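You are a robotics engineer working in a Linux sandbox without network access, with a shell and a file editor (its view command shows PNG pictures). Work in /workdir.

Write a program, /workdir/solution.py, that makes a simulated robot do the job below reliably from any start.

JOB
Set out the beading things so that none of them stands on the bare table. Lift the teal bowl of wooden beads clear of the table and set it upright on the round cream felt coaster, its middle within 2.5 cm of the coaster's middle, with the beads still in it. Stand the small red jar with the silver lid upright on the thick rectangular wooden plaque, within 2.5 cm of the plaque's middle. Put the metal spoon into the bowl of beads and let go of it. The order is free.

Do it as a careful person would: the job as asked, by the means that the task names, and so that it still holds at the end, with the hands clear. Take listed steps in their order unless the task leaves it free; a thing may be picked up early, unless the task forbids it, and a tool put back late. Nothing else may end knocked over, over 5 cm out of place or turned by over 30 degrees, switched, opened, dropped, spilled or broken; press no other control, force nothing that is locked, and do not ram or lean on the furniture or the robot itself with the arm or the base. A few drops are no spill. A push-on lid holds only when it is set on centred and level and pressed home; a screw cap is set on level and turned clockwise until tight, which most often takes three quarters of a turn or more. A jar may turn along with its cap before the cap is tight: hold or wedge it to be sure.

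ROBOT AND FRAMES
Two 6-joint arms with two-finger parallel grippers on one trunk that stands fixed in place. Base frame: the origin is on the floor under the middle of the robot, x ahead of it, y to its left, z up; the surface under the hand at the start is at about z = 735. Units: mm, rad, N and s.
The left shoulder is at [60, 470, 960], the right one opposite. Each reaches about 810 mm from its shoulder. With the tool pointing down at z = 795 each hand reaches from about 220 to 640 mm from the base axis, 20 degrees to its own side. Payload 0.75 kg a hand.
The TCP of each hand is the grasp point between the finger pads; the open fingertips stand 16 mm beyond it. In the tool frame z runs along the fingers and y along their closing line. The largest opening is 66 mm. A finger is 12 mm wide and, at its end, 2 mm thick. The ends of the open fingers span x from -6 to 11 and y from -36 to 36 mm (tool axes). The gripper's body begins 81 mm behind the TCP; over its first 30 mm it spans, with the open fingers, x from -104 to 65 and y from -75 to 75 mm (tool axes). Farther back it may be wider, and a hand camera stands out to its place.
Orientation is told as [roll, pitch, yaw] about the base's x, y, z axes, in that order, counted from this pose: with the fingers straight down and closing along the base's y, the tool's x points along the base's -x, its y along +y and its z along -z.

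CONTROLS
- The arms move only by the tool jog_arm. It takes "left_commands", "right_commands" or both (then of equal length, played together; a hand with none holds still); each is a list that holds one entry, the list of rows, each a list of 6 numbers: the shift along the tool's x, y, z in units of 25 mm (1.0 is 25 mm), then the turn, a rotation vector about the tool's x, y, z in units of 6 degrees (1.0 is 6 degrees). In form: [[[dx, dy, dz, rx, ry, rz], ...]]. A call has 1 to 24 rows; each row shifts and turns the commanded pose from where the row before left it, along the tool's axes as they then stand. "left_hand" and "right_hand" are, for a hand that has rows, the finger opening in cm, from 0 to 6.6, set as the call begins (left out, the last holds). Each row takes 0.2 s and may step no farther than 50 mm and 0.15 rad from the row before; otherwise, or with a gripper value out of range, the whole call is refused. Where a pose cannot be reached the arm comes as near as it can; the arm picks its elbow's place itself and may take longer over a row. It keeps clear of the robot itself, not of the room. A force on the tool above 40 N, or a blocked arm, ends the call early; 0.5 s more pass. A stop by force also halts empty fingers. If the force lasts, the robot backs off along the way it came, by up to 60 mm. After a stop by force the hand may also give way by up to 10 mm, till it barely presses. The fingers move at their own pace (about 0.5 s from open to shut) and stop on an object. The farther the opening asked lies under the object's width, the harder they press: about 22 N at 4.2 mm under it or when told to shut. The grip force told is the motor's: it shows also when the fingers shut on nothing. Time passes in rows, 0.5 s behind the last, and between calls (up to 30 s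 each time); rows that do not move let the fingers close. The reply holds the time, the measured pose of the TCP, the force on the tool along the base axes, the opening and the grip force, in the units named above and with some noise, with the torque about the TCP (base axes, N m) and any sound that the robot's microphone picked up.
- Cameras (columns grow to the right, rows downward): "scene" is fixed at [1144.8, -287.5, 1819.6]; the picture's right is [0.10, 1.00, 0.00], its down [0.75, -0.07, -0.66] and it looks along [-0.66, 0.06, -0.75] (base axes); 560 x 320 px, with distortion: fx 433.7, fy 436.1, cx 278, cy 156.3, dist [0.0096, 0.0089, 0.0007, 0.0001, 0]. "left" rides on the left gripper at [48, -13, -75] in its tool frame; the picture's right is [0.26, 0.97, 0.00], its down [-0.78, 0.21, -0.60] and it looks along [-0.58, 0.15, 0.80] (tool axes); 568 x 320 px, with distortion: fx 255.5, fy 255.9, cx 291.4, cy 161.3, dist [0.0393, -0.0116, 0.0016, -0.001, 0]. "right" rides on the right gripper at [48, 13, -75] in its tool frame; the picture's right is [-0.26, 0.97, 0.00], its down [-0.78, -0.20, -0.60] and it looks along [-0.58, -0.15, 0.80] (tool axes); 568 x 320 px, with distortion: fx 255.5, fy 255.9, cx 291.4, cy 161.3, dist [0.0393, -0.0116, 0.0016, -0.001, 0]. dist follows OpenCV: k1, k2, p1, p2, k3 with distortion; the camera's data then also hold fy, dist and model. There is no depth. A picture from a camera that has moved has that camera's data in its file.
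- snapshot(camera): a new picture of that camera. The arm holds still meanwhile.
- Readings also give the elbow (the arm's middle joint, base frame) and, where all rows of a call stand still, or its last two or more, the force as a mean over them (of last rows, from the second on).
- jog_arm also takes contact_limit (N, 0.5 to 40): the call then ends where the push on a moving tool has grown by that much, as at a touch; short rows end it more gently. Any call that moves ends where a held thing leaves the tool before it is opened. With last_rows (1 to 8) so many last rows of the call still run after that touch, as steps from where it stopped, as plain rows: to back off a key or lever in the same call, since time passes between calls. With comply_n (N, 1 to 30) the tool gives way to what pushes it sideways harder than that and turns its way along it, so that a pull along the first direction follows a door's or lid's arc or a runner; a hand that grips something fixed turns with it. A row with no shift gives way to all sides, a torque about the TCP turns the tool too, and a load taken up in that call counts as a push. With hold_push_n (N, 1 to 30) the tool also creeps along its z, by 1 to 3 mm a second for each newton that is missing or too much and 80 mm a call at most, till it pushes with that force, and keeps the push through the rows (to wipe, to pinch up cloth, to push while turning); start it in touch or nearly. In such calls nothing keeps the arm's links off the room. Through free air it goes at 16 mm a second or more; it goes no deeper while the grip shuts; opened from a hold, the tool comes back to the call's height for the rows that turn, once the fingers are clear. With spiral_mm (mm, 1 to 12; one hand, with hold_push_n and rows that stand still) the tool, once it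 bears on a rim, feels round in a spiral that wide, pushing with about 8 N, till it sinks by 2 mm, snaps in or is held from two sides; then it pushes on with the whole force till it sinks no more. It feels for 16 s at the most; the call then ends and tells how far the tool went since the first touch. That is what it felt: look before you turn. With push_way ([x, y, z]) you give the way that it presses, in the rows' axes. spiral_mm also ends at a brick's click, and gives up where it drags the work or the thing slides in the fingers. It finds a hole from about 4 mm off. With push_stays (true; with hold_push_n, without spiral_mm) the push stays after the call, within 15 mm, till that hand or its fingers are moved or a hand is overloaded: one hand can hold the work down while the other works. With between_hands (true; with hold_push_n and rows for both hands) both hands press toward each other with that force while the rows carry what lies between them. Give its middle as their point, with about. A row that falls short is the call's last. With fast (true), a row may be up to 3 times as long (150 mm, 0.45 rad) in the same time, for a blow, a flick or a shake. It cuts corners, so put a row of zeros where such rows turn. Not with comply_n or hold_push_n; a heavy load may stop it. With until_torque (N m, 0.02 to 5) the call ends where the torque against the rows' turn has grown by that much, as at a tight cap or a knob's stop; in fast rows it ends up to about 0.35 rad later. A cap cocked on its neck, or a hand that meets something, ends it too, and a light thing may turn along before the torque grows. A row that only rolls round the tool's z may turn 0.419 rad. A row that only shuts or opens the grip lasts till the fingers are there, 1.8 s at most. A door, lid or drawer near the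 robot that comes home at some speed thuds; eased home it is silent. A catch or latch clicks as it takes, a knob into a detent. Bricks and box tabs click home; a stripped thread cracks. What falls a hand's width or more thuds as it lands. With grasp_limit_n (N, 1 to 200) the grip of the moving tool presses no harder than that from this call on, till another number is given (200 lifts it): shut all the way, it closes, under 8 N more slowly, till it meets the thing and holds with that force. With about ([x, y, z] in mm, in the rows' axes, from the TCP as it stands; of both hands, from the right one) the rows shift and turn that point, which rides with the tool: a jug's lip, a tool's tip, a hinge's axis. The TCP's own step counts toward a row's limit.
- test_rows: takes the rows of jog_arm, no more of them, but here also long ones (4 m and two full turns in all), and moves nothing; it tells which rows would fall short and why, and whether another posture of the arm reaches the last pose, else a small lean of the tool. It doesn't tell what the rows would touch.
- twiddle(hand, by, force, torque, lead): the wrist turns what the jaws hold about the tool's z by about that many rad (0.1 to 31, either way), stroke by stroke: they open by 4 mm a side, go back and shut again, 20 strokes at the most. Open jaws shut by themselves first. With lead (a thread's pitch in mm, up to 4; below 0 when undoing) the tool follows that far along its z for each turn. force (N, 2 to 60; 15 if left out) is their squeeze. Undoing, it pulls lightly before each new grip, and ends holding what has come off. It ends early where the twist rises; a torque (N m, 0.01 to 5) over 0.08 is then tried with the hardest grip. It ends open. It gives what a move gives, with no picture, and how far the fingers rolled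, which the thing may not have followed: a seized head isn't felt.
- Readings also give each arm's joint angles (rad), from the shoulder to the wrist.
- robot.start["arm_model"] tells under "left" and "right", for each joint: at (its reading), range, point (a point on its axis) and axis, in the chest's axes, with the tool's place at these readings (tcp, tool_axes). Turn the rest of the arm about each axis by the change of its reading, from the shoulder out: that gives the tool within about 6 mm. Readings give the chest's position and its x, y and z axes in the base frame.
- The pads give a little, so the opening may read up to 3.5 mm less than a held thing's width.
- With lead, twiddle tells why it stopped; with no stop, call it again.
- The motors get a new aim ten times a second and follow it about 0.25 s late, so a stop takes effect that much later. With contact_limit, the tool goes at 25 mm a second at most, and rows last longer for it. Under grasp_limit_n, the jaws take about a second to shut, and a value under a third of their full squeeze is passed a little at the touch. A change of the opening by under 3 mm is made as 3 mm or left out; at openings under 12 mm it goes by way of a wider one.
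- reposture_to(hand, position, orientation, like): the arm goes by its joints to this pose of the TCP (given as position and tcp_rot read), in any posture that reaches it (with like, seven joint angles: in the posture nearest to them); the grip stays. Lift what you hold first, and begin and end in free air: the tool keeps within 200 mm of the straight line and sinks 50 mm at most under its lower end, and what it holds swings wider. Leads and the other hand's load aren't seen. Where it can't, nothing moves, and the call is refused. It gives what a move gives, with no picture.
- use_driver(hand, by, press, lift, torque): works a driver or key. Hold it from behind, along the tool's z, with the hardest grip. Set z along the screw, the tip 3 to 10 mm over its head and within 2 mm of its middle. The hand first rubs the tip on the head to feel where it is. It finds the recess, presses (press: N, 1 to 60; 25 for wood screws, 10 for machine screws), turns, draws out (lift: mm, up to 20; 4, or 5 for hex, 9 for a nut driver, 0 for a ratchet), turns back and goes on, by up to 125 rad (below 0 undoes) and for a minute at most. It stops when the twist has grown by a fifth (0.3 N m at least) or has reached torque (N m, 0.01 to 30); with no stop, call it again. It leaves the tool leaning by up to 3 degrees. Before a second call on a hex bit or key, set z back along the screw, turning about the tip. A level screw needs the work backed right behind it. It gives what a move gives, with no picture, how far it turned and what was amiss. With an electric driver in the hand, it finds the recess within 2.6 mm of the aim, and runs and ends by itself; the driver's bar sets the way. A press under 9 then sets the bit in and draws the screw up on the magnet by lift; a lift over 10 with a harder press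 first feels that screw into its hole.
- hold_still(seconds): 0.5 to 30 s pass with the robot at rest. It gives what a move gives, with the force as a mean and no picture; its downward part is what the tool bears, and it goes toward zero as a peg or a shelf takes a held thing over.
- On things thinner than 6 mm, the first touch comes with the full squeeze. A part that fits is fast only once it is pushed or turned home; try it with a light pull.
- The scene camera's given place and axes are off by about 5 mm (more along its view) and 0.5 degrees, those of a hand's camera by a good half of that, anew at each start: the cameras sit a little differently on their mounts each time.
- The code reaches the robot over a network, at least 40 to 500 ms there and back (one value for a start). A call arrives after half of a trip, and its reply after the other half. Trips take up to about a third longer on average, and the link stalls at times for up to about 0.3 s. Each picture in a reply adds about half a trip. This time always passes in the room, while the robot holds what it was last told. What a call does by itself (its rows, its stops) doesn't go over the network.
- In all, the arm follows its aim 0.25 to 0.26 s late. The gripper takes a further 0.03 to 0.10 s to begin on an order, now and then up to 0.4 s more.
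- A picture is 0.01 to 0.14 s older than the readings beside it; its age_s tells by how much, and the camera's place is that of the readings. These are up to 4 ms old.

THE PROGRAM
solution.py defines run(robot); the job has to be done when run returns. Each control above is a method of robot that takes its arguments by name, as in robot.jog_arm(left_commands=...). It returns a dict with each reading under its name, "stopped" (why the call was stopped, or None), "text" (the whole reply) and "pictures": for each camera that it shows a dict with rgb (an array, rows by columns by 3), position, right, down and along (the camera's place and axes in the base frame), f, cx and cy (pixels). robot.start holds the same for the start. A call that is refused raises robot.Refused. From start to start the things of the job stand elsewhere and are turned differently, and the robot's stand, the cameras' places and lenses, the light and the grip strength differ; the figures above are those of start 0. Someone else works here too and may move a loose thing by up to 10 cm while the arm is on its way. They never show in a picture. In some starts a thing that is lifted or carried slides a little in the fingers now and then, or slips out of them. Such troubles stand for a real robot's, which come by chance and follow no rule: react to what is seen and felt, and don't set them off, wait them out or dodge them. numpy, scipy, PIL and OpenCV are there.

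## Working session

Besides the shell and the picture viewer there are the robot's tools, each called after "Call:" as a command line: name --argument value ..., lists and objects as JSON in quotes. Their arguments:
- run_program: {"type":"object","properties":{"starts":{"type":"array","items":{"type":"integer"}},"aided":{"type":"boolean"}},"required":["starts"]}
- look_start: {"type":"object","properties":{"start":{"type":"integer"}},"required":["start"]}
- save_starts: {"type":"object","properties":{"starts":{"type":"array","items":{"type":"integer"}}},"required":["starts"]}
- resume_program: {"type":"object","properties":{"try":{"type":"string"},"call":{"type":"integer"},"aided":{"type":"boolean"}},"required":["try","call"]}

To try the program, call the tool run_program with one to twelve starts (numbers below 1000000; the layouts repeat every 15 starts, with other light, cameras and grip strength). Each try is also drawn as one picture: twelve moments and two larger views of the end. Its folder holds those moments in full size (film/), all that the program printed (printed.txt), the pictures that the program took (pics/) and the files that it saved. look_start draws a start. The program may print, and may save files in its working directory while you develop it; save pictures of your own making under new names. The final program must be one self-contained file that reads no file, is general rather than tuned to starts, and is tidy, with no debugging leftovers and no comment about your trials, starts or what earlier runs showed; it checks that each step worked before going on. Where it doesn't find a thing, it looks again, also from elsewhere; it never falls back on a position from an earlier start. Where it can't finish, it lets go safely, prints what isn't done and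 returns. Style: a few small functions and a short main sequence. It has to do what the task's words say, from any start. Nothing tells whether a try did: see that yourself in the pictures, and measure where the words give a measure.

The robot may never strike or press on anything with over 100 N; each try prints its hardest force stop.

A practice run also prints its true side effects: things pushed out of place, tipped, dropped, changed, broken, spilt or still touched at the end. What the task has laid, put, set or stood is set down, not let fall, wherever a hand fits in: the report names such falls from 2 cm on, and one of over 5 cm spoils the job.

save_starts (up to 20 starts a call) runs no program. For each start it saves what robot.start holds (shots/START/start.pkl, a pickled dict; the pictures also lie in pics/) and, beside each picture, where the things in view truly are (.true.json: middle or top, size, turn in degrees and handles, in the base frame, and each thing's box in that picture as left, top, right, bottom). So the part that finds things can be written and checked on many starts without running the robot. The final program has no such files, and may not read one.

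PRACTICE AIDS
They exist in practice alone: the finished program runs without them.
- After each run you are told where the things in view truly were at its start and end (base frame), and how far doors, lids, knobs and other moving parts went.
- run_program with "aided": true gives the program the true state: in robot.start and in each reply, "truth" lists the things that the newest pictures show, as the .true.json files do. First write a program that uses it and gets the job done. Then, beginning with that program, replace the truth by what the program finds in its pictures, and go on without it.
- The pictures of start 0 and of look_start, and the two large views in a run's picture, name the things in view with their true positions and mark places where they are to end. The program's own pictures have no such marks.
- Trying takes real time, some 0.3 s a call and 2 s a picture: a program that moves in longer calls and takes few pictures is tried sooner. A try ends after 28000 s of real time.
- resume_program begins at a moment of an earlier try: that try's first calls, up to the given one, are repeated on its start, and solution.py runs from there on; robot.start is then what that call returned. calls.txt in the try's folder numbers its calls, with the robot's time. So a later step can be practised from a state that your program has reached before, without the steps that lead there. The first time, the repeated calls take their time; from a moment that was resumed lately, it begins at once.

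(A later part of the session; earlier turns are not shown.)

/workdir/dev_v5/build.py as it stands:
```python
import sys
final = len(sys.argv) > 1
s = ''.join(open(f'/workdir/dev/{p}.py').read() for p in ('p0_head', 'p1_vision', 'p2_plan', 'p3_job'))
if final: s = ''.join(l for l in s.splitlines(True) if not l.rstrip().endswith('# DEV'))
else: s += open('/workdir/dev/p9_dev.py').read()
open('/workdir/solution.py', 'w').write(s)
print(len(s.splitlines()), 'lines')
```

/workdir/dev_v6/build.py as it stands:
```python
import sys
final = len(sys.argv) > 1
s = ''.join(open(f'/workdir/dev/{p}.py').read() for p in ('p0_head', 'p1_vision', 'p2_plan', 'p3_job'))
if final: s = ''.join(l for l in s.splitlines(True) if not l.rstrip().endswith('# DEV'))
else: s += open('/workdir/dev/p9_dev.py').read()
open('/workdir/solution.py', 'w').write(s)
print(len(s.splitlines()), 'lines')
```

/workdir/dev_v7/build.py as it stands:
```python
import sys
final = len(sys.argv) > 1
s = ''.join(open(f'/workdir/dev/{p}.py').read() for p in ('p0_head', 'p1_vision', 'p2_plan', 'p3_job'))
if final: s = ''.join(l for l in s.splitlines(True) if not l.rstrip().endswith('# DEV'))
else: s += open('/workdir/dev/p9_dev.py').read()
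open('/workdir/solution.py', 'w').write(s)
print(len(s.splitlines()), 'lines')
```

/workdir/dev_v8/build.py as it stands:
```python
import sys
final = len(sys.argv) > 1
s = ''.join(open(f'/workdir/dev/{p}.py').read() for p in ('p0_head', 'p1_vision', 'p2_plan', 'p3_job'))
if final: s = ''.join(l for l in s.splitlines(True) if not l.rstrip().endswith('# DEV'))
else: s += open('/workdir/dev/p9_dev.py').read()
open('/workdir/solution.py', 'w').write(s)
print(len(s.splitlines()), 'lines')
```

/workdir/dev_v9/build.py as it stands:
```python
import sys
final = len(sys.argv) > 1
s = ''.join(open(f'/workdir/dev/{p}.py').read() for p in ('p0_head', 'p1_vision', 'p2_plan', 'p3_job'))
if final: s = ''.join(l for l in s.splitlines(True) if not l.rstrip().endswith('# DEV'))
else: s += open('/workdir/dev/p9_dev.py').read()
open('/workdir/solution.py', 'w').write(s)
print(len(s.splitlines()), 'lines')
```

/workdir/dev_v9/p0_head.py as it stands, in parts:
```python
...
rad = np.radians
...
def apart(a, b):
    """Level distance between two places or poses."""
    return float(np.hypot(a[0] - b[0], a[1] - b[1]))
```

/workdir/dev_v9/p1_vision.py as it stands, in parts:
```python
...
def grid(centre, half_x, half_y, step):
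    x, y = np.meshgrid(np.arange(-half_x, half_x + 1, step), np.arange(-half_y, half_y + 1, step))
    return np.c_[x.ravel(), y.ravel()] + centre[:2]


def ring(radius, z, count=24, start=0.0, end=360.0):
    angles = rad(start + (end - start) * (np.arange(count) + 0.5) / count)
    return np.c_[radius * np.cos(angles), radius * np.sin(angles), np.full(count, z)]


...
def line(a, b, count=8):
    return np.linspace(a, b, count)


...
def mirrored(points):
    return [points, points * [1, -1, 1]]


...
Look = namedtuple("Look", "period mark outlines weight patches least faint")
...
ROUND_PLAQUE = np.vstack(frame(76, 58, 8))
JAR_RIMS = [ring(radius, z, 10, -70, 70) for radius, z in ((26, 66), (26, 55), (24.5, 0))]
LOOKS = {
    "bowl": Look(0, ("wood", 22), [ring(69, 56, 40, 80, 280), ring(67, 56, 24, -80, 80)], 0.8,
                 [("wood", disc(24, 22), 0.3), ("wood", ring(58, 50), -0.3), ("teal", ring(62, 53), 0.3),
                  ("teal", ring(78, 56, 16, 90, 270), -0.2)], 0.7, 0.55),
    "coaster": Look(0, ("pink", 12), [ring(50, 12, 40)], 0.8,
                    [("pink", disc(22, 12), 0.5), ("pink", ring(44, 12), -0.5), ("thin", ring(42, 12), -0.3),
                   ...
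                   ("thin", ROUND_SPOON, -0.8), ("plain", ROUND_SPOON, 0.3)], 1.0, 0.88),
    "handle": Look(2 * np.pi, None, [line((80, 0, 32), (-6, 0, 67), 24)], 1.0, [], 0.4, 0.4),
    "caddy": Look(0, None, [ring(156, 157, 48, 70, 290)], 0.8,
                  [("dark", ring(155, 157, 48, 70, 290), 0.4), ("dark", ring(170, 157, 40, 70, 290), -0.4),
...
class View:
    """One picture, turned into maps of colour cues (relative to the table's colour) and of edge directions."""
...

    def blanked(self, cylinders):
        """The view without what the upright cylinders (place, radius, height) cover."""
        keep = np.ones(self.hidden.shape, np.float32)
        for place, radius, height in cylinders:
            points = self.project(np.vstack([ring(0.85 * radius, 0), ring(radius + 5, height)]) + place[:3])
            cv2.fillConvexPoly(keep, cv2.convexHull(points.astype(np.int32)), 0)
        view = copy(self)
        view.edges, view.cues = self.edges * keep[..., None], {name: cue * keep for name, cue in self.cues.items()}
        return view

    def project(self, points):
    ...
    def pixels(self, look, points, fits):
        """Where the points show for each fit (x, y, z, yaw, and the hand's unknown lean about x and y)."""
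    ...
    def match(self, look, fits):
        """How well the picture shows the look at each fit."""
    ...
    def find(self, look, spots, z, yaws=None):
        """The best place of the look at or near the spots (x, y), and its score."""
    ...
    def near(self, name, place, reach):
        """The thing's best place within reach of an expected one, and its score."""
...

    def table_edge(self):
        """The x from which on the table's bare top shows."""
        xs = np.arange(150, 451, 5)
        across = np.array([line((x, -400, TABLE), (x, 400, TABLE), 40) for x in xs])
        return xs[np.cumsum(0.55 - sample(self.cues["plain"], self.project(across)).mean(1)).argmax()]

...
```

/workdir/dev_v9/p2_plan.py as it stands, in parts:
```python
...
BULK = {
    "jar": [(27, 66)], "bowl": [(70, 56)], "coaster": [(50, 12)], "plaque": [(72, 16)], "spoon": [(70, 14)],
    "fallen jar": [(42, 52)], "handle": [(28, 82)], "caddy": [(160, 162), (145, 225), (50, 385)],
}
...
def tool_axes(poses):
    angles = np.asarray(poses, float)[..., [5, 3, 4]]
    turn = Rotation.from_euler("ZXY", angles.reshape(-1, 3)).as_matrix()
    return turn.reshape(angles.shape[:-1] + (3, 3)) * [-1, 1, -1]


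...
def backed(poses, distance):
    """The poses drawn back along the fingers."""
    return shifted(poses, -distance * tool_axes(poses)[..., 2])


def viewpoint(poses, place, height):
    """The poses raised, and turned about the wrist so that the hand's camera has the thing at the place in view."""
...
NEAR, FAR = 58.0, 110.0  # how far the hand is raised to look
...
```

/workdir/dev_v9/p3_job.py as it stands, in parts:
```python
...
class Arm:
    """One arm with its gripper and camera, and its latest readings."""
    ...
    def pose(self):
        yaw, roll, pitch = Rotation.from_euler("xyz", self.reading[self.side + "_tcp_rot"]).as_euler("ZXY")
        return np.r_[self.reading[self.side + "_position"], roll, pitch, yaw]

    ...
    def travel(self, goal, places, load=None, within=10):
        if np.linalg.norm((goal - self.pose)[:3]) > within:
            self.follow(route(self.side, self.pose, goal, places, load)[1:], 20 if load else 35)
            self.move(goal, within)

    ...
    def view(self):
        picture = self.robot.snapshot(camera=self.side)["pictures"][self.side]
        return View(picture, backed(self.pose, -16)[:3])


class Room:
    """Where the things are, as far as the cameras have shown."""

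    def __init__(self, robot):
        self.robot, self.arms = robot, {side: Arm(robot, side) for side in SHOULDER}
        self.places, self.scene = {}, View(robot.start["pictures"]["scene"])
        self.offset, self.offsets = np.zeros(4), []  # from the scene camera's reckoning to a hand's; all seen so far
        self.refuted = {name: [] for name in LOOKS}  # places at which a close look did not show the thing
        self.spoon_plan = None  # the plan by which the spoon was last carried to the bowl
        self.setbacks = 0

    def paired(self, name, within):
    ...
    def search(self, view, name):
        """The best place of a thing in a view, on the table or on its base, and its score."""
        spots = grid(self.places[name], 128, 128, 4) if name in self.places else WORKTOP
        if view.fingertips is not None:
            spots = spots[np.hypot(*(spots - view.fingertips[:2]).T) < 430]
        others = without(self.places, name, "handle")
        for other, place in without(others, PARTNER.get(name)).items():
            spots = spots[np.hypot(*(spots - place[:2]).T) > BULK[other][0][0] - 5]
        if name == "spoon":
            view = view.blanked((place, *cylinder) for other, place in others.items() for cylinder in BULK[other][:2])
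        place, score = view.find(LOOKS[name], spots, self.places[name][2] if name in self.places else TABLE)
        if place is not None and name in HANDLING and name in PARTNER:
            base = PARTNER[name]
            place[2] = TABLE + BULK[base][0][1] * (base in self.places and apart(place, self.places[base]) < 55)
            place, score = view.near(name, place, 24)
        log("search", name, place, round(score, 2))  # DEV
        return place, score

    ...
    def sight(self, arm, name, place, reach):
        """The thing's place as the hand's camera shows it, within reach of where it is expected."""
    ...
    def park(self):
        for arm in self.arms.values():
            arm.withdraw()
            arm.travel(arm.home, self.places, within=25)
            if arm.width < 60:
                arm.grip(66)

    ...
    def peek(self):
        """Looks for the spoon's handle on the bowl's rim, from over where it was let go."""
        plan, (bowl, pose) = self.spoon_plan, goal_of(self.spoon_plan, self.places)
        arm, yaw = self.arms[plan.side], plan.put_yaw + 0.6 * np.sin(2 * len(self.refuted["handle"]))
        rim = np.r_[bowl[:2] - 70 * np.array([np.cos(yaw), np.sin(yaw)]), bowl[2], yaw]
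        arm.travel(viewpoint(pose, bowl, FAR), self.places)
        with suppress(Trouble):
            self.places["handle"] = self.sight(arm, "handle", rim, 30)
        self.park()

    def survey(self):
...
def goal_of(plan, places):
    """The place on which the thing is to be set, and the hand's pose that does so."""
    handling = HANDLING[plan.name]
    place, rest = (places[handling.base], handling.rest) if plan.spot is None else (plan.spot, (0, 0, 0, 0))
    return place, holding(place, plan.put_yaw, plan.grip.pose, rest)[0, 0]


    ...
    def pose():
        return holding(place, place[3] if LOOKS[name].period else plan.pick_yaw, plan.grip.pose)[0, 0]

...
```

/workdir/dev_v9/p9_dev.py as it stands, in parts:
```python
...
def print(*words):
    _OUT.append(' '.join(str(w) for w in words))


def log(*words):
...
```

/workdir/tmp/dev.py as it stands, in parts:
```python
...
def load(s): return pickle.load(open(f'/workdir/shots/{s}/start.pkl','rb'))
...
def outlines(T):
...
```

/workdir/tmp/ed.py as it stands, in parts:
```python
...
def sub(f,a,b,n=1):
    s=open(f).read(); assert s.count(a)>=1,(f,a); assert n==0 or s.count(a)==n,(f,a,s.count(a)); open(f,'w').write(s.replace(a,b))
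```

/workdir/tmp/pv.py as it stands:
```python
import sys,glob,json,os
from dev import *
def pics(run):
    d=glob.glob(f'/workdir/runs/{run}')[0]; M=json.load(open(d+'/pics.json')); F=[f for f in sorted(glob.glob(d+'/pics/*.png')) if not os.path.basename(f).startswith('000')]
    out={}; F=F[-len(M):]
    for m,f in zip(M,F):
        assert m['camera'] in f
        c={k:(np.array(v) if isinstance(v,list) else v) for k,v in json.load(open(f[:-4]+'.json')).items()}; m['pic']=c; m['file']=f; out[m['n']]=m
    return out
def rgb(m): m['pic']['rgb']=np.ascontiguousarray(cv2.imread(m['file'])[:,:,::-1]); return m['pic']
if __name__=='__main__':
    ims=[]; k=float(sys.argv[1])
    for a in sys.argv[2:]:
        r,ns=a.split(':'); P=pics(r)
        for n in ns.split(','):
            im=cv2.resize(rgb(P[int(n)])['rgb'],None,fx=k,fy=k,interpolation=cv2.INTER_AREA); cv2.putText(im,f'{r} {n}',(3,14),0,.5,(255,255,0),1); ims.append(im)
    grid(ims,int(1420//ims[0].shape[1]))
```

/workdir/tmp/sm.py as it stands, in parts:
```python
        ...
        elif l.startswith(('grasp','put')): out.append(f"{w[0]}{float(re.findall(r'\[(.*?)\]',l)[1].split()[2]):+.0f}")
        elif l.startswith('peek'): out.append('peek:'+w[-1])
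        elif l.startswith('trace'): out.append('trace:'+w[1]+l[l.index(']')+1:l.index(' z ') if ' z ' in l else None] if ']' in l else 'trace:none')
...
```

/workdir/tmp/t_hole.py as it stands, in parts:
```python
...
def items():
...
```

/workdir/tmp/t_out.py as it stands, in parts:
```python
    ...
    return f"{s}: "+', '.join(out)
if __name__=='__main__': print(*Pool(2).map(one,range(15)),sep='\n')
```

View /workdir/tmp/m.png

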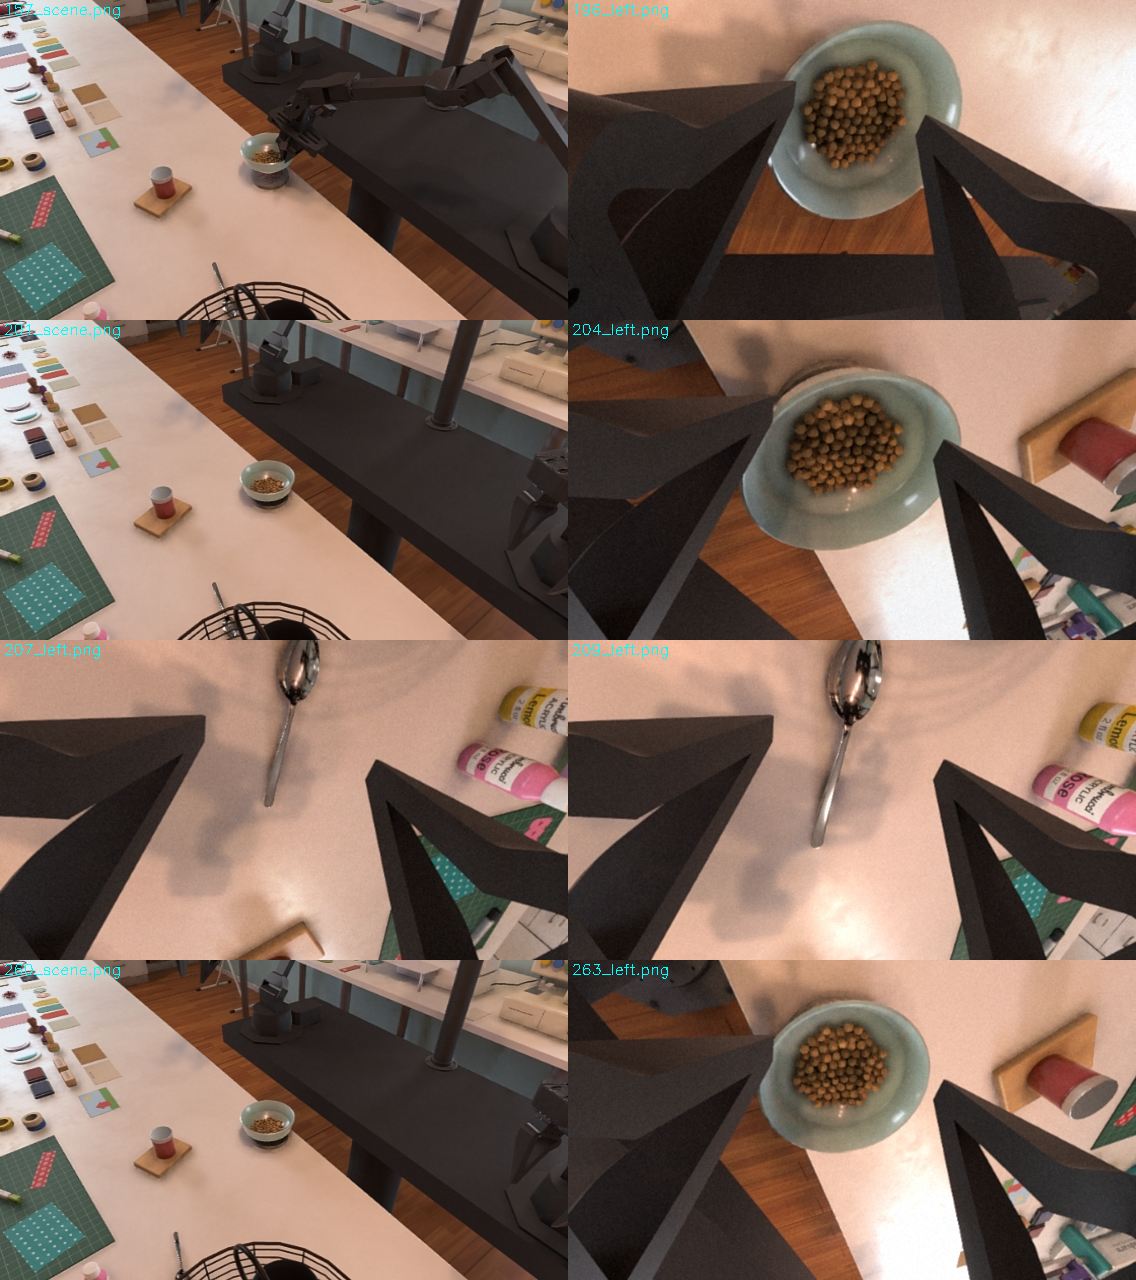

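```bash
cd /workdir/tmp; cat > h_data.py <<'EOF'
# collects hand pictures of the bowl, with and without the spoon in it
import sys,glob,json,os,pickle,re
from pv import pics
exec(''.join(open(f'/workdir/dev/{p}.py').read() for p in ('p0_head','p1_vision','p2_plan','p3_job')))
out=[]
for d in sorted(glob.glob('/workdir/runs/*')):
    if not os.path.exists(d+'/pics.json') or not os.path.exists(d+'/log.txt'): continue
    try: P=pics(os.path.basename(d))
    except Exception as e: print('skip',d,type(e)); continue
    L=open(d+'/log.txt').read().split('\n')
    for i,l in enumerate(L):
        m=re.match(r'#(\d+) snap (left|right)',l)
        if not m: continue
        p=P.get(int(m.group(1))); nxt=L[i+1] if i+1<len(L) else ''
        if p is None or not nxt.startswith(('sight bowl','sight handle','peek')): continue
        T=p['truth']
        if 'bowl' not in T or 'spoon' not in T: continue
        side=m.group(2); r=p['reading']
        if side+'_position' not in r: continue
        yaw,roll,pitch=Rotation.from_euler('xyz',r[side+'_tcp_rot']).as_euler('ZXY'); pose=np.r_[r[side+'_position'],roll,pitch,yaw]
        inside=apart(T['spoon']['centre'],T['bowl']['centre'])<60 and T['spoon']['centre'][2]>765
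        out.append(dict(file=p['file'],pic=p['pic'],pose=pose,bowl=T['bowl']['centre'],spoon=T['spoon']['centre'],yaw=T['spoon'].get('yaw'),tilt=T['spoon'].get('tilt'),inside=inside,kind=nxt.split()[1] if nxt.startswith('sight') else 'handle',line=nxt))
pickle.dump(out,open('h_data.pkl','wb'))
from collections import Counter
print(Counter((o['kind'],o['inside']) for o in out))
print(Counter(o['file'].split('/')[-3][:3] for o in out if o['inside']))
EOF
python h_data.py
```

```text
skip /workdir/runs/036_start154 <class 'AssertionError'>
Counter({('bowl', False): 195, ('handle', True): 40})
Counter({'029': 8, '032': 8, '033': 8, '038': 8, '028': 4, '031': 2, '027': 1, '037': 1})
```

```bash
cd /workdir/tmp; cat > h_prep.py <<'EOF'
import sys,glob,json,os,pickle,re
from multiprocessing import Pool
exec(''.join(open(f'/workdir/dev/{p}.py').read() for p in ('p0_head','p1_vision','p2_plan','p3_job')))
def view(o):
    return View({**o['pic'],'rgb':np.ascontiguousarray(cv2.imread(o['file'])[:,:,::-1])},backed(o['pose'],-16)[:3])
def one(o):
    v=view(o); p,s=v.near('bowl',np.r_[o['bowl'][:2],o['bowl'][2]-28,0],36); o['seen']=p; o['score']=s; return o
if __name__=='__main__':
    cv2.setNumThreads(1)
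    D=pickle.load(open('h_data.pkl','rb'))
    # the picture of the failed try
    f='/workdir/runs/039_start161/pics/263_left.png'; c={k:(np.array(v) if isinstance(v,list) else v) for k,v in json.load(open(f[:-4]+'.json')).items()}
    A=np.array([[0.26,0.97,0],[-0.78,0.21,-0.6],[-0.58,0.15,0.8]]); R=Rotation.from_matrix(np.array([c['right'],c['down'],c['along']]).T@A).as_matrix()
    y,r,p=Rotation.from_matrix(R*[-1,1,-1]).as_euler('ZXY')
    D.append(dict(file=f,pic=c,pose=np.r_[c['position']-R@[48,-13,-75],r,p,y],bowl=[316,-135,775],spoon=None,yaw=0,inside=False,kind='fail',line=''))
    D=Pool(2).map(one,D); pickle.dump(D,open('h_data2.pkl','wb'))
    P=[o for o in D if o['inside']]
    print(sorted(round(o['score'],2) for o in P))
    ims=[]
    for o in P:
        v=view(o); u=v.project(o['seen'][:3]+[0,0,45]); im=cv2.getRectSubPix(v.camera['rgb'],(260,260),(float(u[0]),float(u[1]))); im=cv2.resize(im,(176,176),interpolation=cv2.INTER_AREA)
        cv2.putText(im,o['line'].split()[-1][:4],(3,12),0,.4,(255,255,0),1); ims.append(im[:,:,::-1])
    cv2.imwrite('m.png',np.vstack([np.hstack(ims[i:i+8]) for i in range(0,40,8)]))
EOF
python h_prep.py
```

```text
[0.71, 0.78, 0.82, 0.83, 0.87, 0.88, 0.89, 0.89, 0.9, 0.9, 0.91, 0.91, 0.91, 0.92, 0.93, 0.95, 0.95, 0.96, 0.96, 0.96, 0.97, 0.97, 0.97, 0.98, 0.99, 1.0, 1.0, 1.0, 1.0, 1.01, 1.01, 1.01, 1.02, 1.04, 1.06, 1.07, 1.07, 1.07, 1.08, 1.1]
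```

View /workdir/tmp/m.png

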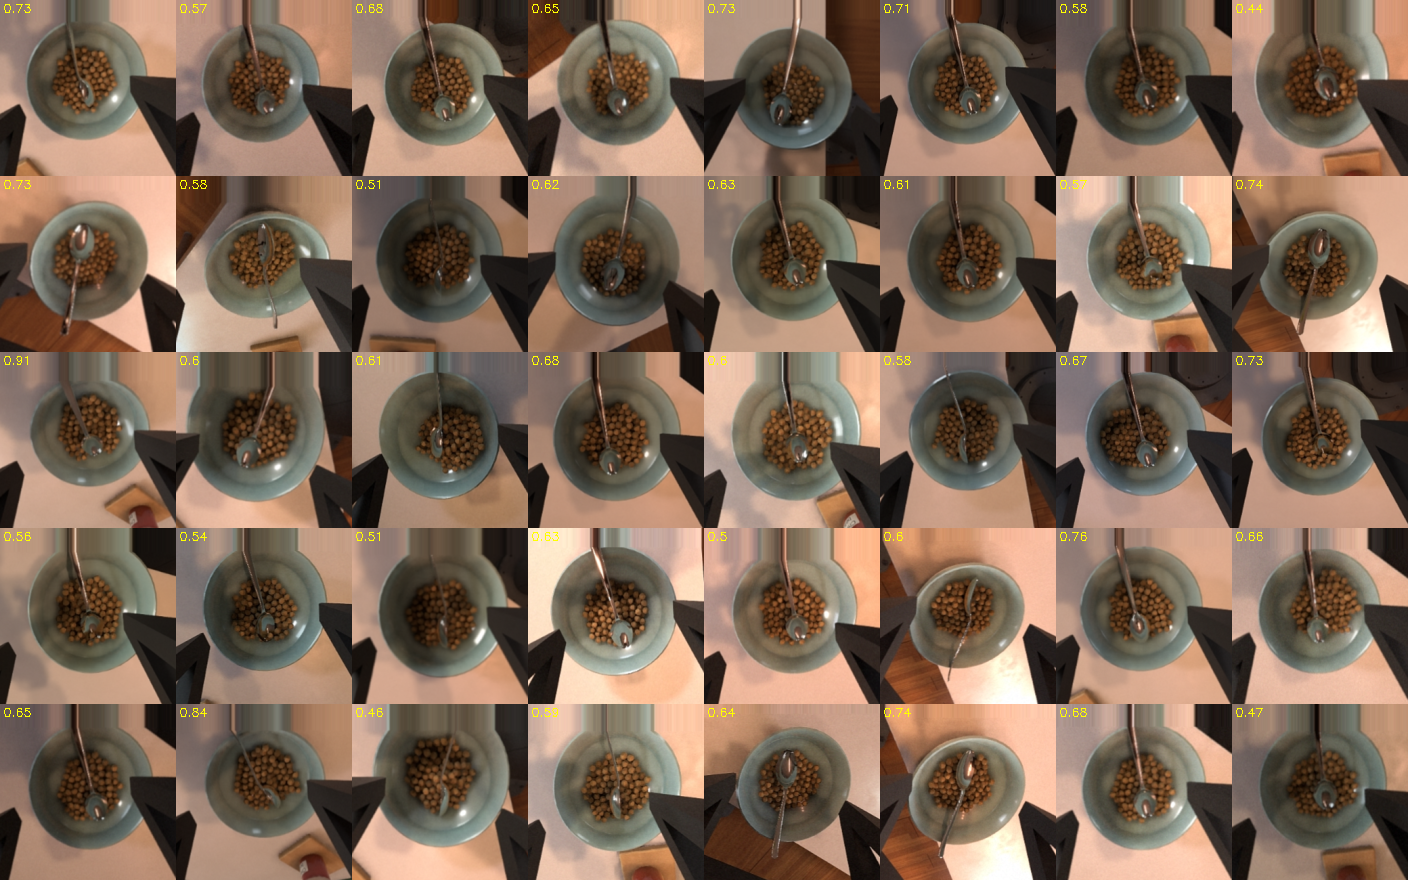

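```bash
cd /workdir/tmp; cat > h_eval.py <<'EOF'
from h_prep import *
np.set_printoptions(precision=2,suppress=True,linewidth=200)
D=pickle.load(open('h_data2.pkl','rb'))
def L(a,b,n): 
    f=lambda x:(x,0,32+(10-x)*35/86)
    return line(f(a),f(b),n)
def side(P,d): return np.vstack(mirrored(P+[0,d,0]))
W=L(-40,-62,10)
VAR={
 'line':Look(2*np.pi,None,[L(10,-76,24)],1.0,[],0,0),
 'wall':Look(2*np.pi,None,[L(-20,-68,20)],1.0,[],0,0),
 'line+teal':Look(2*np.pi,None,[L(10,-70,24)],1.0,[('teal',side(W,11),0.3),('teal',W,-0.2)],0,0),
 'line+thin':Look(2*np.pi,None,[L(10,-70,24)],1.0,[('thin',W,0.4),('thin',side(W,12),-0.4)],0,0),
 'all':Look(2*np.pi,None,[L(10,-70,24)],1.0,[('thin',W,0.4),('thin',side(W,12),-0.4),('teal',side(W,11),0.3),('teal',W,-0.2)],0,0),
 'all2':Look(2*np.pi,None,[L(-10,-70,24)],1.0,[('thin',W,0.3),('thin',side(W,12),-0.3),('teal',side(W,11),0.3),('wood',side(W,11),-0.3)],0,0),
}
def ev(o):
    v=view(o); r={}
    if o['seen'] is None: return None
    for k,look in VAR.items(): r[k]=v.find(look,grid(o['seen'],12,12,4),o['seen'][2])
    return r
if __name__=='__main__':
    cv2.setNumThreads(1); R=Pool(2).map(ev,D); pickle.dump(R,open('h_res.pkl','wb'))
    for k in VAR:
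        pos=np.sort([r[k][1] for o,r in zip(D,R) if r and o['inside']]); neg=np.sort([r[k][1] for o,r in zip(D,R) if r and not o['inside']])
        print(k,'pos',pos[:5],np.median(pos).round(2),'neg',np.median(neg).round(2),neg[-6:],'fail',round(R[-1][k][1],2))
EOF
time python h_eval.py
```

```text
line pos [0.37 0.45 0.47 0.5  0.51] 0.63 neg 0.32 [0.93 0.94 0.94 0.94 0.94 0.95] fail 0.31
wall pos [0.57 0.62 0.64 0.64 0.66] 0.83 neg 0.47 [0.95 0.95 0.95 0.95 0.95 0.96] fail 0.35
line+teal pos [0.46 0.51 0.62 0.66 0.68] 0.79 neg 0.39 [0.94 0.97 0.97 0.99 1.03 1.03] fail 0.52
line+thin pos [0.43 0.59 0.66 0.67 0.71] 0.92 neg 0.41 [0.92 0.93 0.94 0.95 0.95 0.95] fail 0.52
all pos [0.51 0.72 0.75 0.77 0.82] 1.08 neg 0.48 [0.9  0.92 0.94 0.95 1.01 1.09] fail 0.63
all2 pos [0.61 0.65 0.77 0.81 0.87] 1.17 neg 0.52 [1.06 1.07 1.07 1.09 1.13 1.13] fail 0.48
real	1m3.908s
user	1m58.263s
sys	0m1.976s
```

```bash
cd /workdir/tmp; cat > h_show.py <<'EOF'
from h_eval import *
R=pickle.load(open('h_res.pkl','rb')); k=sys.argv[1]
neg=sorted([(r[k][1],i) for i,(o,r) in enumerate(zip(D,R)) if r and not o['inside']],reverse=True)
pos=sorted([(r[k][1],i) for i,(o,r) in enumerate(zip(D,R)) if r and o['inside']])
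ims=[]
for s,i in neg[:60:4]+pos[:3]:
    o=D[i]; v=view(o); im=v.camera['rgb'].copy(); im[v.hidden]=im[v.hidden]//2+np.array([0,0,110],np.uint8)
    for u in v.pixels(VAR[k],VAR[k].outlines[0],np.r_[R[i][k][0],0,0][None])[0][::3]: cv2.circle(im,(int(u[0]),int(u[1])),2,(0,255,0),-1)
    im=cv2.resize(im[:,120:480],None,fx=.62,fy=.62,interpolation=cv2.INTER_AREA); cv2.putText(im,f"{s:.2f} b{o['score']:.2f} z{o['pose'][2]:.0f}",(3,12),0,.4,(255,255,0),1); ims.append(im[:,:,::-1])
cv2.imwrite('m.png',np.vstack([np.hstack(ims[i:i+6]) for i in range(0,18,6)]))
EOF
python h_show.py all2
```

```text
(no output)
```

View /workdir/tmp/m.png

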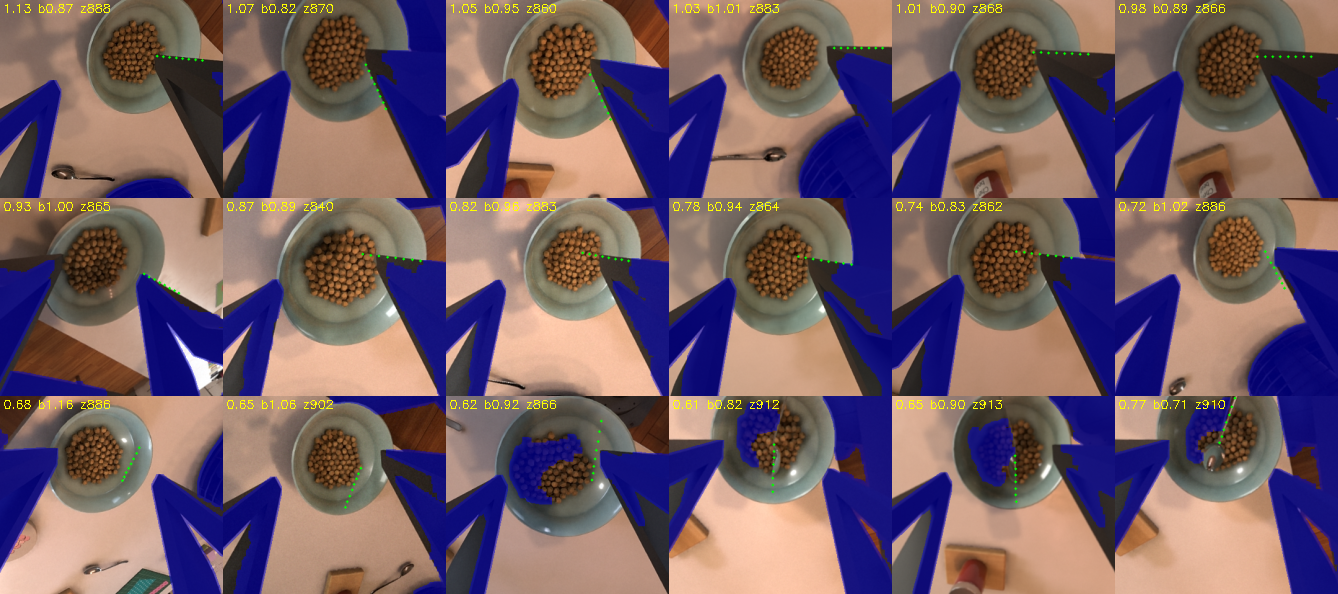

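```bash
cd /workdir/tmp; cat > h_eval.py <<'EOF'
from h_prep import *
np.set_printoptions(precision=2,suppress=True,linewidth=200)
D=pickle.load(open('h_data2.pkl','rb'))
def L(a,b,n): 
    f=lambda x:(x,0,32+(10-x)*35/86)
    return line(f(a),f(b),n)
def side(P,d): return np.vstack(mirrored(P+[0,d,0]))
W=L(-40,-62,10)
VAR={
 'wall':Look(2*np.pi,None,[L(-20,-68,20)],1.0,[],0,0),
 'all2':Look(2*np.pi,None,[L(-10,-70,24)],1.0,[('thin',W,0.3),('thin',side(W,12),-0.3),('teal',side(W,11),0.3),('wood',side(W,11),-0.3)],0,0),
 'thin':Look(2*np.pi,None,[L(-15,-70,24)],0.8,[('thin',W,0.6),('thin',side(W,12),-0.6)],0,0),
 'thin2':Look(2*np.pi,None,[L(-15,-70,24)],1.0,[('thin',W,0.3),('thin',side(W,12),-0.3),('teal',W,-0.3),('teal',side(W,12),0.3)],0,0),
}
OUT=np.array([(x,30,21) for x in (-10,15)]+[(x,y,-45) for x in (-25,28) for y in (30,75)],float)
def masked(o):
    v=view(o); keep=np.ones(v.hidden.shape,np.float32); A=tool_axes(o['pose'])
    for P in mirrored(OUT): cv2.fillConvexPoly(keep,cv2.convexHull(v.project(o['pose'][:3]+P@A.T).astype(np.int32)),0)
    v.edges=v.edges*keep[...,None]; v.cues={n:c*keep for n,c in v.cues.items()}; v.hidden=v.hidden|(keep==0); return v
def ev(o):
    v=masked(o); r={}
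    if o['seen'] is None: return None
    for k,look in VAR.items(): r[k]=v.find(look,grid(o['seen'],12,12,4),o['seen'][2])
    return r
if __name__=='__main__':
    cv2.setNumThreads(1); R=Pool(2).map(ev,D); pickle.dump(R,open('h_res.pkl','wb'))
    for k in VAR:
        pos=np.sort([r[k][1] for o,r in zip(D,R) if r and o['inside']]); neg=np.sort([r[k][1] for o,r in zip(D,R) if r and not o['inside']])
        print(k,'pos',pos[:6],np.median(pos).round(2),'neg',np.median(neg).round(2),neg[-8:],'fail',round(R[-1][k][1],2))
EOF
python h_eval.py; sed -i 's/v=view(o)/v=masked(o)/; s/neg\[:60:4\]+pos\[:3\]/neg[:12]+pos[:6]/' h_show.py; python h_show.py thin2
```

```text
wall pos [0.47 0.57 0.62 0.64 0.64 0.66] 0.81 neg 0.4 [0.91 0.91 0.92 0.92 0.93 0.93 0.93 0.94] fail 0.53
all2 pos [0.56 0.61 0.65 0.77 0.81 0.88] 1.17 neg 0.48 [0.98 0.98 1.   1.04 1.04 1.05 1.05 1.07] fail 0.48
thin pos [0.61 0.65 0.65 0.68 0.7  0.74] 1.05 neg 0.46 [0.75 0.76 0.76 0.76 0.77 0.77 0.79 0.81] fail 0.58
thin2 pos [0.49 0.66 0.67 0.71 0.75 0.78] 1.12 neg 0.47 [0.7  0.72 0.81 0.81 0.81 0.9  0.91 0.92] fail 0.7
```

View /workdir/tmp/m.png

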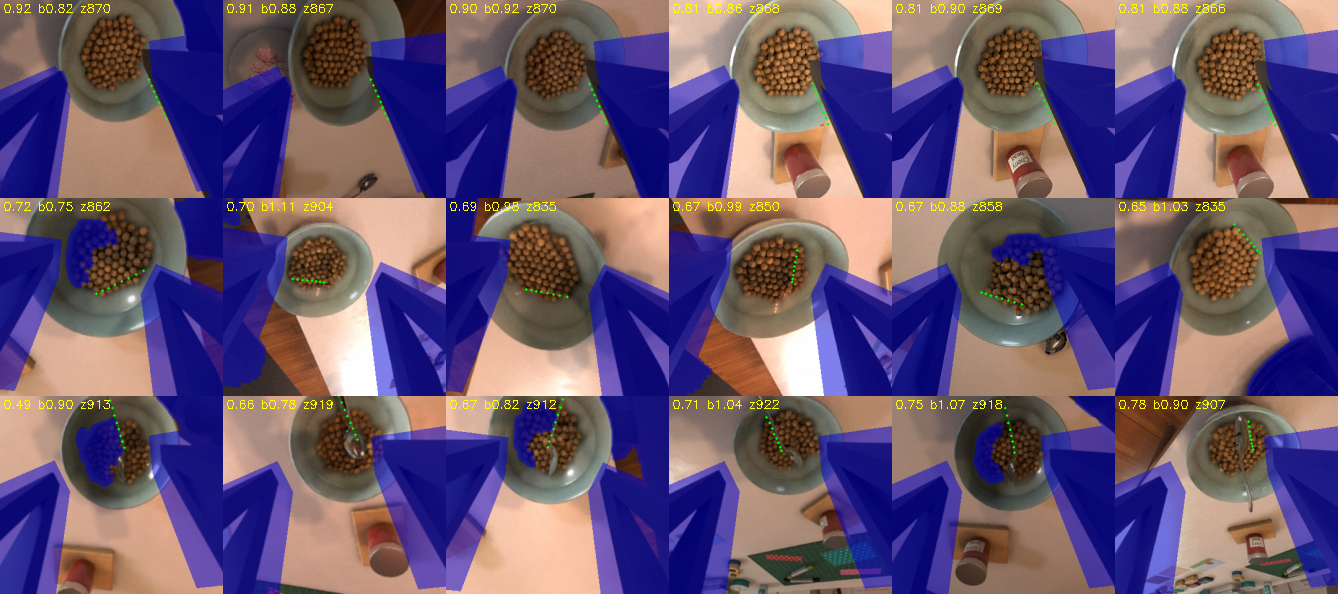

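```bash
cd /workdir/tmp; cat > h_eval.py <<'EOF'
from h_prep import *
np.set_printoptions(precision=2,suppress=True,linewidth=200)
D=pickle.load(open('h_data2.pkl','rb'))
Wd={}
for d in set(o['file'].rsplit('/',2)[0] for o in D):
    if os.path.exists(d+'/pics.json'):
        from pv import pics
        for m in pics(os.path.basename(d)).values(): Wd[m['file']]=m['reading'].get(m['camera']+'_grip_width')
D=[o for o in D if (Wd.get(o['file']) or 66)>60]
def L(a,b,n): 
    f=lambda x:(x,0,64-x*0.4)
    return line(f(a),f(b),n)
def side(P,d): return np.vstack(mirrored(P+[0,d,0]))
W=L(2,24,10)
VAR={
 'short':Look(2*np.pi,None,[L(0,26,12)],1.0,[],0,0),
 'mid':Look(2*np.pi,None,[L(0,40,16)],1.0,[],0,0),
 'long':Look(2*np.pi,None,[L(0,56,20)],1.0,[],0,0),
 'mid+thin':Look(2*np.pi,None,[L(0,40,16)],1.0,[('thin',W,0.3),('thin',side(W,12),-0.3)],0,0),
 'mid+wood':Look(2*np.pi,None,[L(0,40,16)],1.0,[('thin',W,0.3),('thin',side(W,12),-0.3),('wood',side(W,12),-0.3)],0,0),
 'long+all':Look(2*np.pi,None,[L(0,52,20)],1.0,[('thin',W,0.4),('thin',side(W,12),-0.4)],0,0),
}
OUT=np.array([(x,30,21) for x in (-10,15)]+[(x,y,-45) for x in (-25,28) for y in (30,75)],float)
def masked(o):
    v=view(o); keep=np.ones(v.hidden.shape,np.float32); A=tool_axes(o['pose'])
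    if os.environ.get('MASK','1')=='0': return v
    for P in mirrored(OUT): cv2.fillConvexPoly(keep,cv2.convexHull(v.project(o['pose'][:3]+P@A.T).astype(np.int32)),0)
    v.edges=v.edges*keep[...,None]; v.cues={n:c*keep for n,c in v.cues.items()}; v.hidden=v.hidden|(keep==0); return v
def ev(o):
    v=masked(o); r={}
    if o['seen'] is None: return None
    fits=np.array([(*(o['seen'][:3]-68*np.array([np.cos(a),np.sin(a),0])),a+s,0,0) for a in rad(np.arange(0,360,1.5)) for s in rad(np.arange(-24,25,6))])
    for k,look in VAR.items():
        s=v.match(look,fits); r[k]=fits[s.argmax(),:4],s.max()
    return r
if __name__=='__main__':
    cv2.setNumThreads(1); R=Pool(2).map(ev,D); pickle.dump(R,open('h_res.pkl','wb')); print(len(D))
    for k in VAR:
        pos=np.sort([r[k][1] for o,r in zip(D,R) if r and o['inside']]); neg=np.sort([r[k][1] for o,r in zip(D,R) if r and not o['inside']])
        print(k,'pos',pos[:6],np.median(pos).round(2),'neg',np.median(neg).round(2),neg[-6:],'fail',round(R[-1][k][1],2))
EOF
MASK=0 python h_eval.py; python h_eval.py;  python h_show.py mid+thin
```

```text
189
short pos [0.3  0.35 0.39 0.4  0.41 0.5 ] 0.77 neg 0.29 [0.9  0.9  0.91 0.91 0.92 0.93] fail 0.25
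mid pos [0.41 0.44 0.45 0.49 0.53 0.55] 0.75 neg 0.25 [0.76 0.78 0.8  0.8  0.82 0.85] fail 0.18
long pos [0.28 0.41 0.47 0.48 0.52 0.52] 0.71 neg 0.24 [0.57 0.58 0.58 0.59 0.6  0.64] fail 0.18
mid+thin pos [0.44 0.53 0.54 0.55 0.63 0.64] 0.93 neg 0.26 [0.73 0.74 0.74 0.75 0.82 0.85] fail 0.2
mid+wood pos [0.44 0.52 0.53 0.55 0.61 0.63] 0.93 neg 0.23 [0.73 0.74 0.74 0.75 0.82 0.85] fail 0.2
long+all pos [0.31 0.51 0.58 0.59 0.6  0.61] 0.99 neg 0.28 [0.56 0.57 0.58 0.61 0.64 0.65] fail 0.2
189
short pos [0.3  0.35 0.39 0.4  0.41 0.41] 0.74 neg 0.15 [0.27 0.28 0.29 0.29 0.3  0.31] fail 0.25
mid pos [0.41 0.44 0.45 0.47 0.49 0.52] 0.75 neg 0.2 [0.28 0.28 0.29 0.3  0.31 0.32] fail 0.18
long pos [0.28 0.35 0.41 0.47 0.48 0.52] 0.71 neg 0.2 [0.32 0.34 0.35 0.36 0.37 0.37] fail 0.19
mid+thin pos [0.44 0.53 0.54 0.55 0.59 0.64] 0.93 neg 0.19 [0.29 0.29 0.29 0.3  0.3  0.33] fail 0.2
mid+wood pos [0.44 0.52 0.53 0.55 0.59 0.61] 0.93 neg 0.17 [0.25 0.25 0.25 0.26 0.29 0.29] fail 0.2
long+all pos [0.31 0.51 0.54 0.59 0.6  0.61] 0.99 neg 0.21 [0.32 0.32 0.32 0.33 0.33 0.34] fail 0.2
```

View /workdir/tmp/m.png

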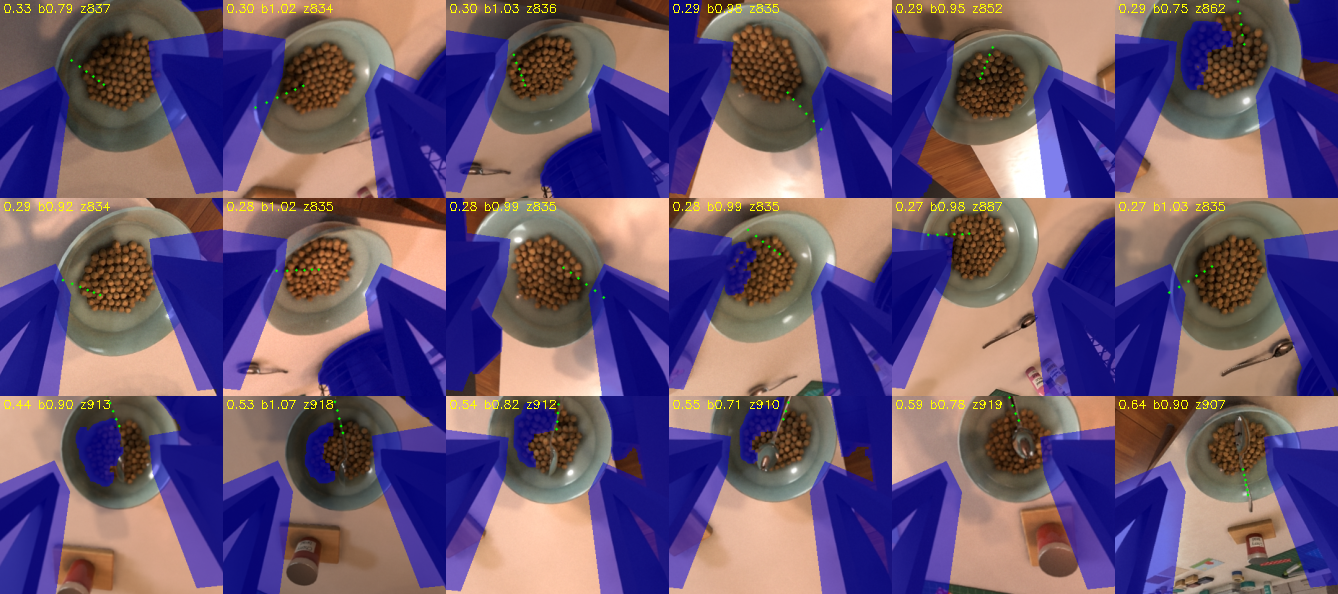

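```bash
cd /workdir/tmp; python - <<'EOF'
from ed import *
sub(V, '''JAR_RIMS = [''', '''ON_WALL = line((2, 0, 63), (24, 0, 54), 10)  # the spoon's handle over the bowl's wall, from the rim inward
BESIDE = np.vstack(mirrored(ON_WALL + [0, 12, 0]))
JAR_RIMS = [''')
sub(V, '''    "handle": Look(2 * np.pi, None, [line((80, 0, 32), (-6, 0, 67), 24)], 1.0, [], 0.4, 0.4),
''', '''    "handle": Look(2 * np.pi, None, [line((0, 0, 64), (40, 0, 48), 16)], 1.0,
                   [("thin", ON_WALL, 0.3), ("thin", BESIDE, -0.3), ("wood", BESIDE, -0.3)], 0.38, 0.38),
''')
sub(V, '''    def blanked(self, cylinders):
        """The view without what the upright cylinders (place, radius, height) cover."""
        keep = np.ones(self.hidden.shape, np.float32)
        for place, radius, height in cylinders:
            points = self.project(np.vstack([ring(0.85 * radius, 0), ring(radius + 5, height)]) + place[:3])
            cv2.fillConvexPoly(keep, cv2.convexHull(points.astype(np.int32)), 0)
''', '''    def blanked(self, solids):
        """The view without what the solids cover, each given by its corners."""
        keep = np.ones(self.hidden.shape, np.float32)
        for corners in solids:
            cv2.fillConvexPoly(keep, cv2.convexHull(self.project(corners).astype(np.int32)), 0)
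''')
sub(V, '''    def table_edge(self):''', '''    def handle_on(self, bowl):
        """Where the spoon's handle most likely crosses the rim of the bowl at that place, and its score."""
        rim = ring(68, 0, 240)
        fits = np.vstack([np.c_[bowl[:3] + rim, np.arctan2(-rim[:, 1], -rim[:, 0]) + skew, np.zeros((len(rim), 2))]
                          for skew in rad(np.arange(-24, 25, 6))])
        scores = self.match(LOOKS["handle"], fits)
        return fits[scores.argmax(), :4], scores.max()

    def table_edge(self):''')
sub(J, '''        return View(picture, backed(self.pose, -16)[:3])
''', '''        return View(picture, backed(self.pose, -16)[:3])

    def open_fingers(self):
        """The corners of two solids that enclose the open fingers."""
        corners = np.array([(-10, 30, 21), (15, 30, 21), *((x, y, -45) for x in (-25, 28) for y in (30, 75))])
        return [self.pose[:3] + finger @ tool_axes(self.pose).T for finger in mirrored(corners)]
''')
sub(J, '''            view = view.blanked((place, *cylinder) for other, place in others.items() for cylinder in BULK[other][:2])
''', '''            view = view.blanked(np.vstack([ring(0.85 * radius, 0), ring(radius + 5, height)]) + place[:3]
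                                for other, place in others.items() for radius, height in BULK[other][:2])
''')
sub(J, '''        plan, (bowl, pose) = self.spoon_plan, goal_of(self.spoon_plan, self.places)
        arm, yaw = self.arms[plan.side], plan.put_yaw + 0.6 * np.sin(2 * len(self.refuted["handle"]))
        rim = np.r_[bowl[:2] - 70 * np.array([np.cos(yaw), np.sin(yaw)]), bowl[2], yaw]
        arm.travel(viewpoint(pose, bowl, FAR), self.places)
        with suppress(Trouble):
            self.places["handle"] = self.sight(arm, "handle", rim, 30)
        self.park()
''', '''        arm, (bowl, pose) = self.arms[self.spoon_plan.side], goal_of(self.spoon_plan, self.places)
        pose[5] += 0.5 * np.sin(2 * self.peeks)  # each look is from another side
        self.peeks += 1
        arm.travel(viewpoint(pose, bowl, FAR), self.places)
        view = arm.view()
        seen, score = view.near("bowl", bowl, 36)
        log("peekbowl", seen, round(score, 2))  # DEV
        if score > LOOKS["bowl"].faint:
            handle, score = view.blanked(arm.open_fingers()).handle_on(seen)
            log("sight", "handle", handle, round(score, 2))  # DEV
            if score > LOOKS["handle"].least:
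                self.places["handle"] = handle + bowl - seen
        self.park()
''')
sub(J, '''        self.setbacks = 0
''', '''        self.setbacks = self.peeks = 0
''')
sub(J, '''        if name == "spoon":
            room.spoon_plan = plan if plan.spot is None else None
''', '''        if name == "spoon" and plan.spot is None and apart(arm.pose, room.places["bowl"]) < 130:
            room.spoon_plan = plan
''')
EOF
sed -i "s/elif l.startswith('peek'): out.append('peek:'+w\[-1\])/elif l.startswith('peek'): out.append('pb:'+w[-1])/" sm.py
cat > h_chk.py <<'EOF'
from h_prep import *
from h_eval import D
class A: 
    open_fingers=Arm.open_fingers
def ev(o):
    v=view(o); a=A(); a.pose=o['pose']; return v.blanked(a.open_fingers()).handle_on(o['seen'])[1] if o['seen'] is not None else 0
if __name__=='__main__':
    R=Pool(2).map(ev,D); print(np.sort([r for o,r in zip(D,R) if o['inside']])[:5].round(2),np.sort([r for o,r in zip(D,R) if not o['inside']])[-5:].round(2))
EOF
python h_chk.py; cd ..; python dev/build.py; grep -n snapshot runs/039_start161/calls.txt | tail -4
```

```text
[0.4  0.49 0.52 0.55 0.56] [0.26 0.26 0.29 0.29 0.31]
1058 lines
179:179 228.2 s snapshot
181:181 230.2 s snapshot
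229:229 274.4 s snapshot
232:232 283.1 s snapshot
```

```bash
cd /workdir; sed -i 's/("wood", BESIDE, -0.3)\], 0.38, 0.38)/("wood", BESIDE, -0.3)], 0.37, 0.37)/' dev/p1_vision.py; python dev/build.py
```

```text
1058 lines
```

Call:
resume_program --try "039_start161" --call 228 --aided true

```text
start 161: the program ran to its end; ended at 357 s after 33 calls; force stops 0; side effects: none; picture: runs/040_start161/film.png
truly, at the start (base frame, mm): wood bead bowl middle [387.0, 144.0, 763.0], turned 129.0 degrees; wool coaster middle [315.0, -127.0, 741.0], turned -170.0 degrees; bead jar middle [423.0, -335.0, 768.0], turned 83.0 degrees; wooden plaque middle [572.0, -224.0, 743.0], turned -157.0 degrees; bead spoon middle [584.0, 91.0, 742.0], turned 77.0 degrees; black caddy cup middle [587.0, 297.0, 827.0], turned -90.0 degrees; felt pen middle [585.0, 382.0, 860.0], turned -90.0 degrees; black caddy cup middle [693.0, 268.0, 827.0], turned -90.0 degrees; turning tool caddy basket middle [654.0, 336.0, 804.0], turned to -0.0 degrees (shut 0.0, open 360.0); felt pen middle [594.0, 434.0, 860.0], turned -90.0 degrees; black caddy cup middle [615.0, 403.0, 827.0], turned -90.0 degrees; felt pen middle [691.0, 353.0, 860.0], turned -90.0 degrees; felt pen middle [743.0, 344.0, 860.0], turned -90.0 degrees; black caddy cup middle [722.0, 374.0, 827.0], turned -90.0 degrees
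truly, at the end (base frame, mm): wood bead bowl middle [316.0, -135.0, 775.0], turned 10.0 degrees; wool coaster middle [315.0, -129.0, 741.0], turned -170.0 degrees; bead jar middle [565.0, -220.0, 784.0], turned 20.0 degrees; wooden plaque middle [572.0, -224.0, 743.0], turned -157.0 degrees; bead spoon middle [664.0, 63.0, 742.0], turned 71.0 degrees; felt pen middle [585.0, 382.0, 860.0], turned -90.0 degrees; felt pen middle [646.0, 424.0, 860.0], turned -90.0 degrees; black caddy cup middle [615.0, 403.0, 827.0], turned -90.0 degrees; black caddy cup middle [587.0, 297.0, 827.0], turned -90.0 degrees; felt pen middle [701.0, 405.0, 860.0], turned -90.0 degrees; turning tool caddy basket middle [654.0, 336.0, 804.0], turned to -0.0 degrees (shut 0.0, open 360.0)
truly, parts that move: turning tool caddy basket turns from 0 (shut) to 360 (open) degrees: -0 at the start, -0 to -0 on the way, -0 at the end
```

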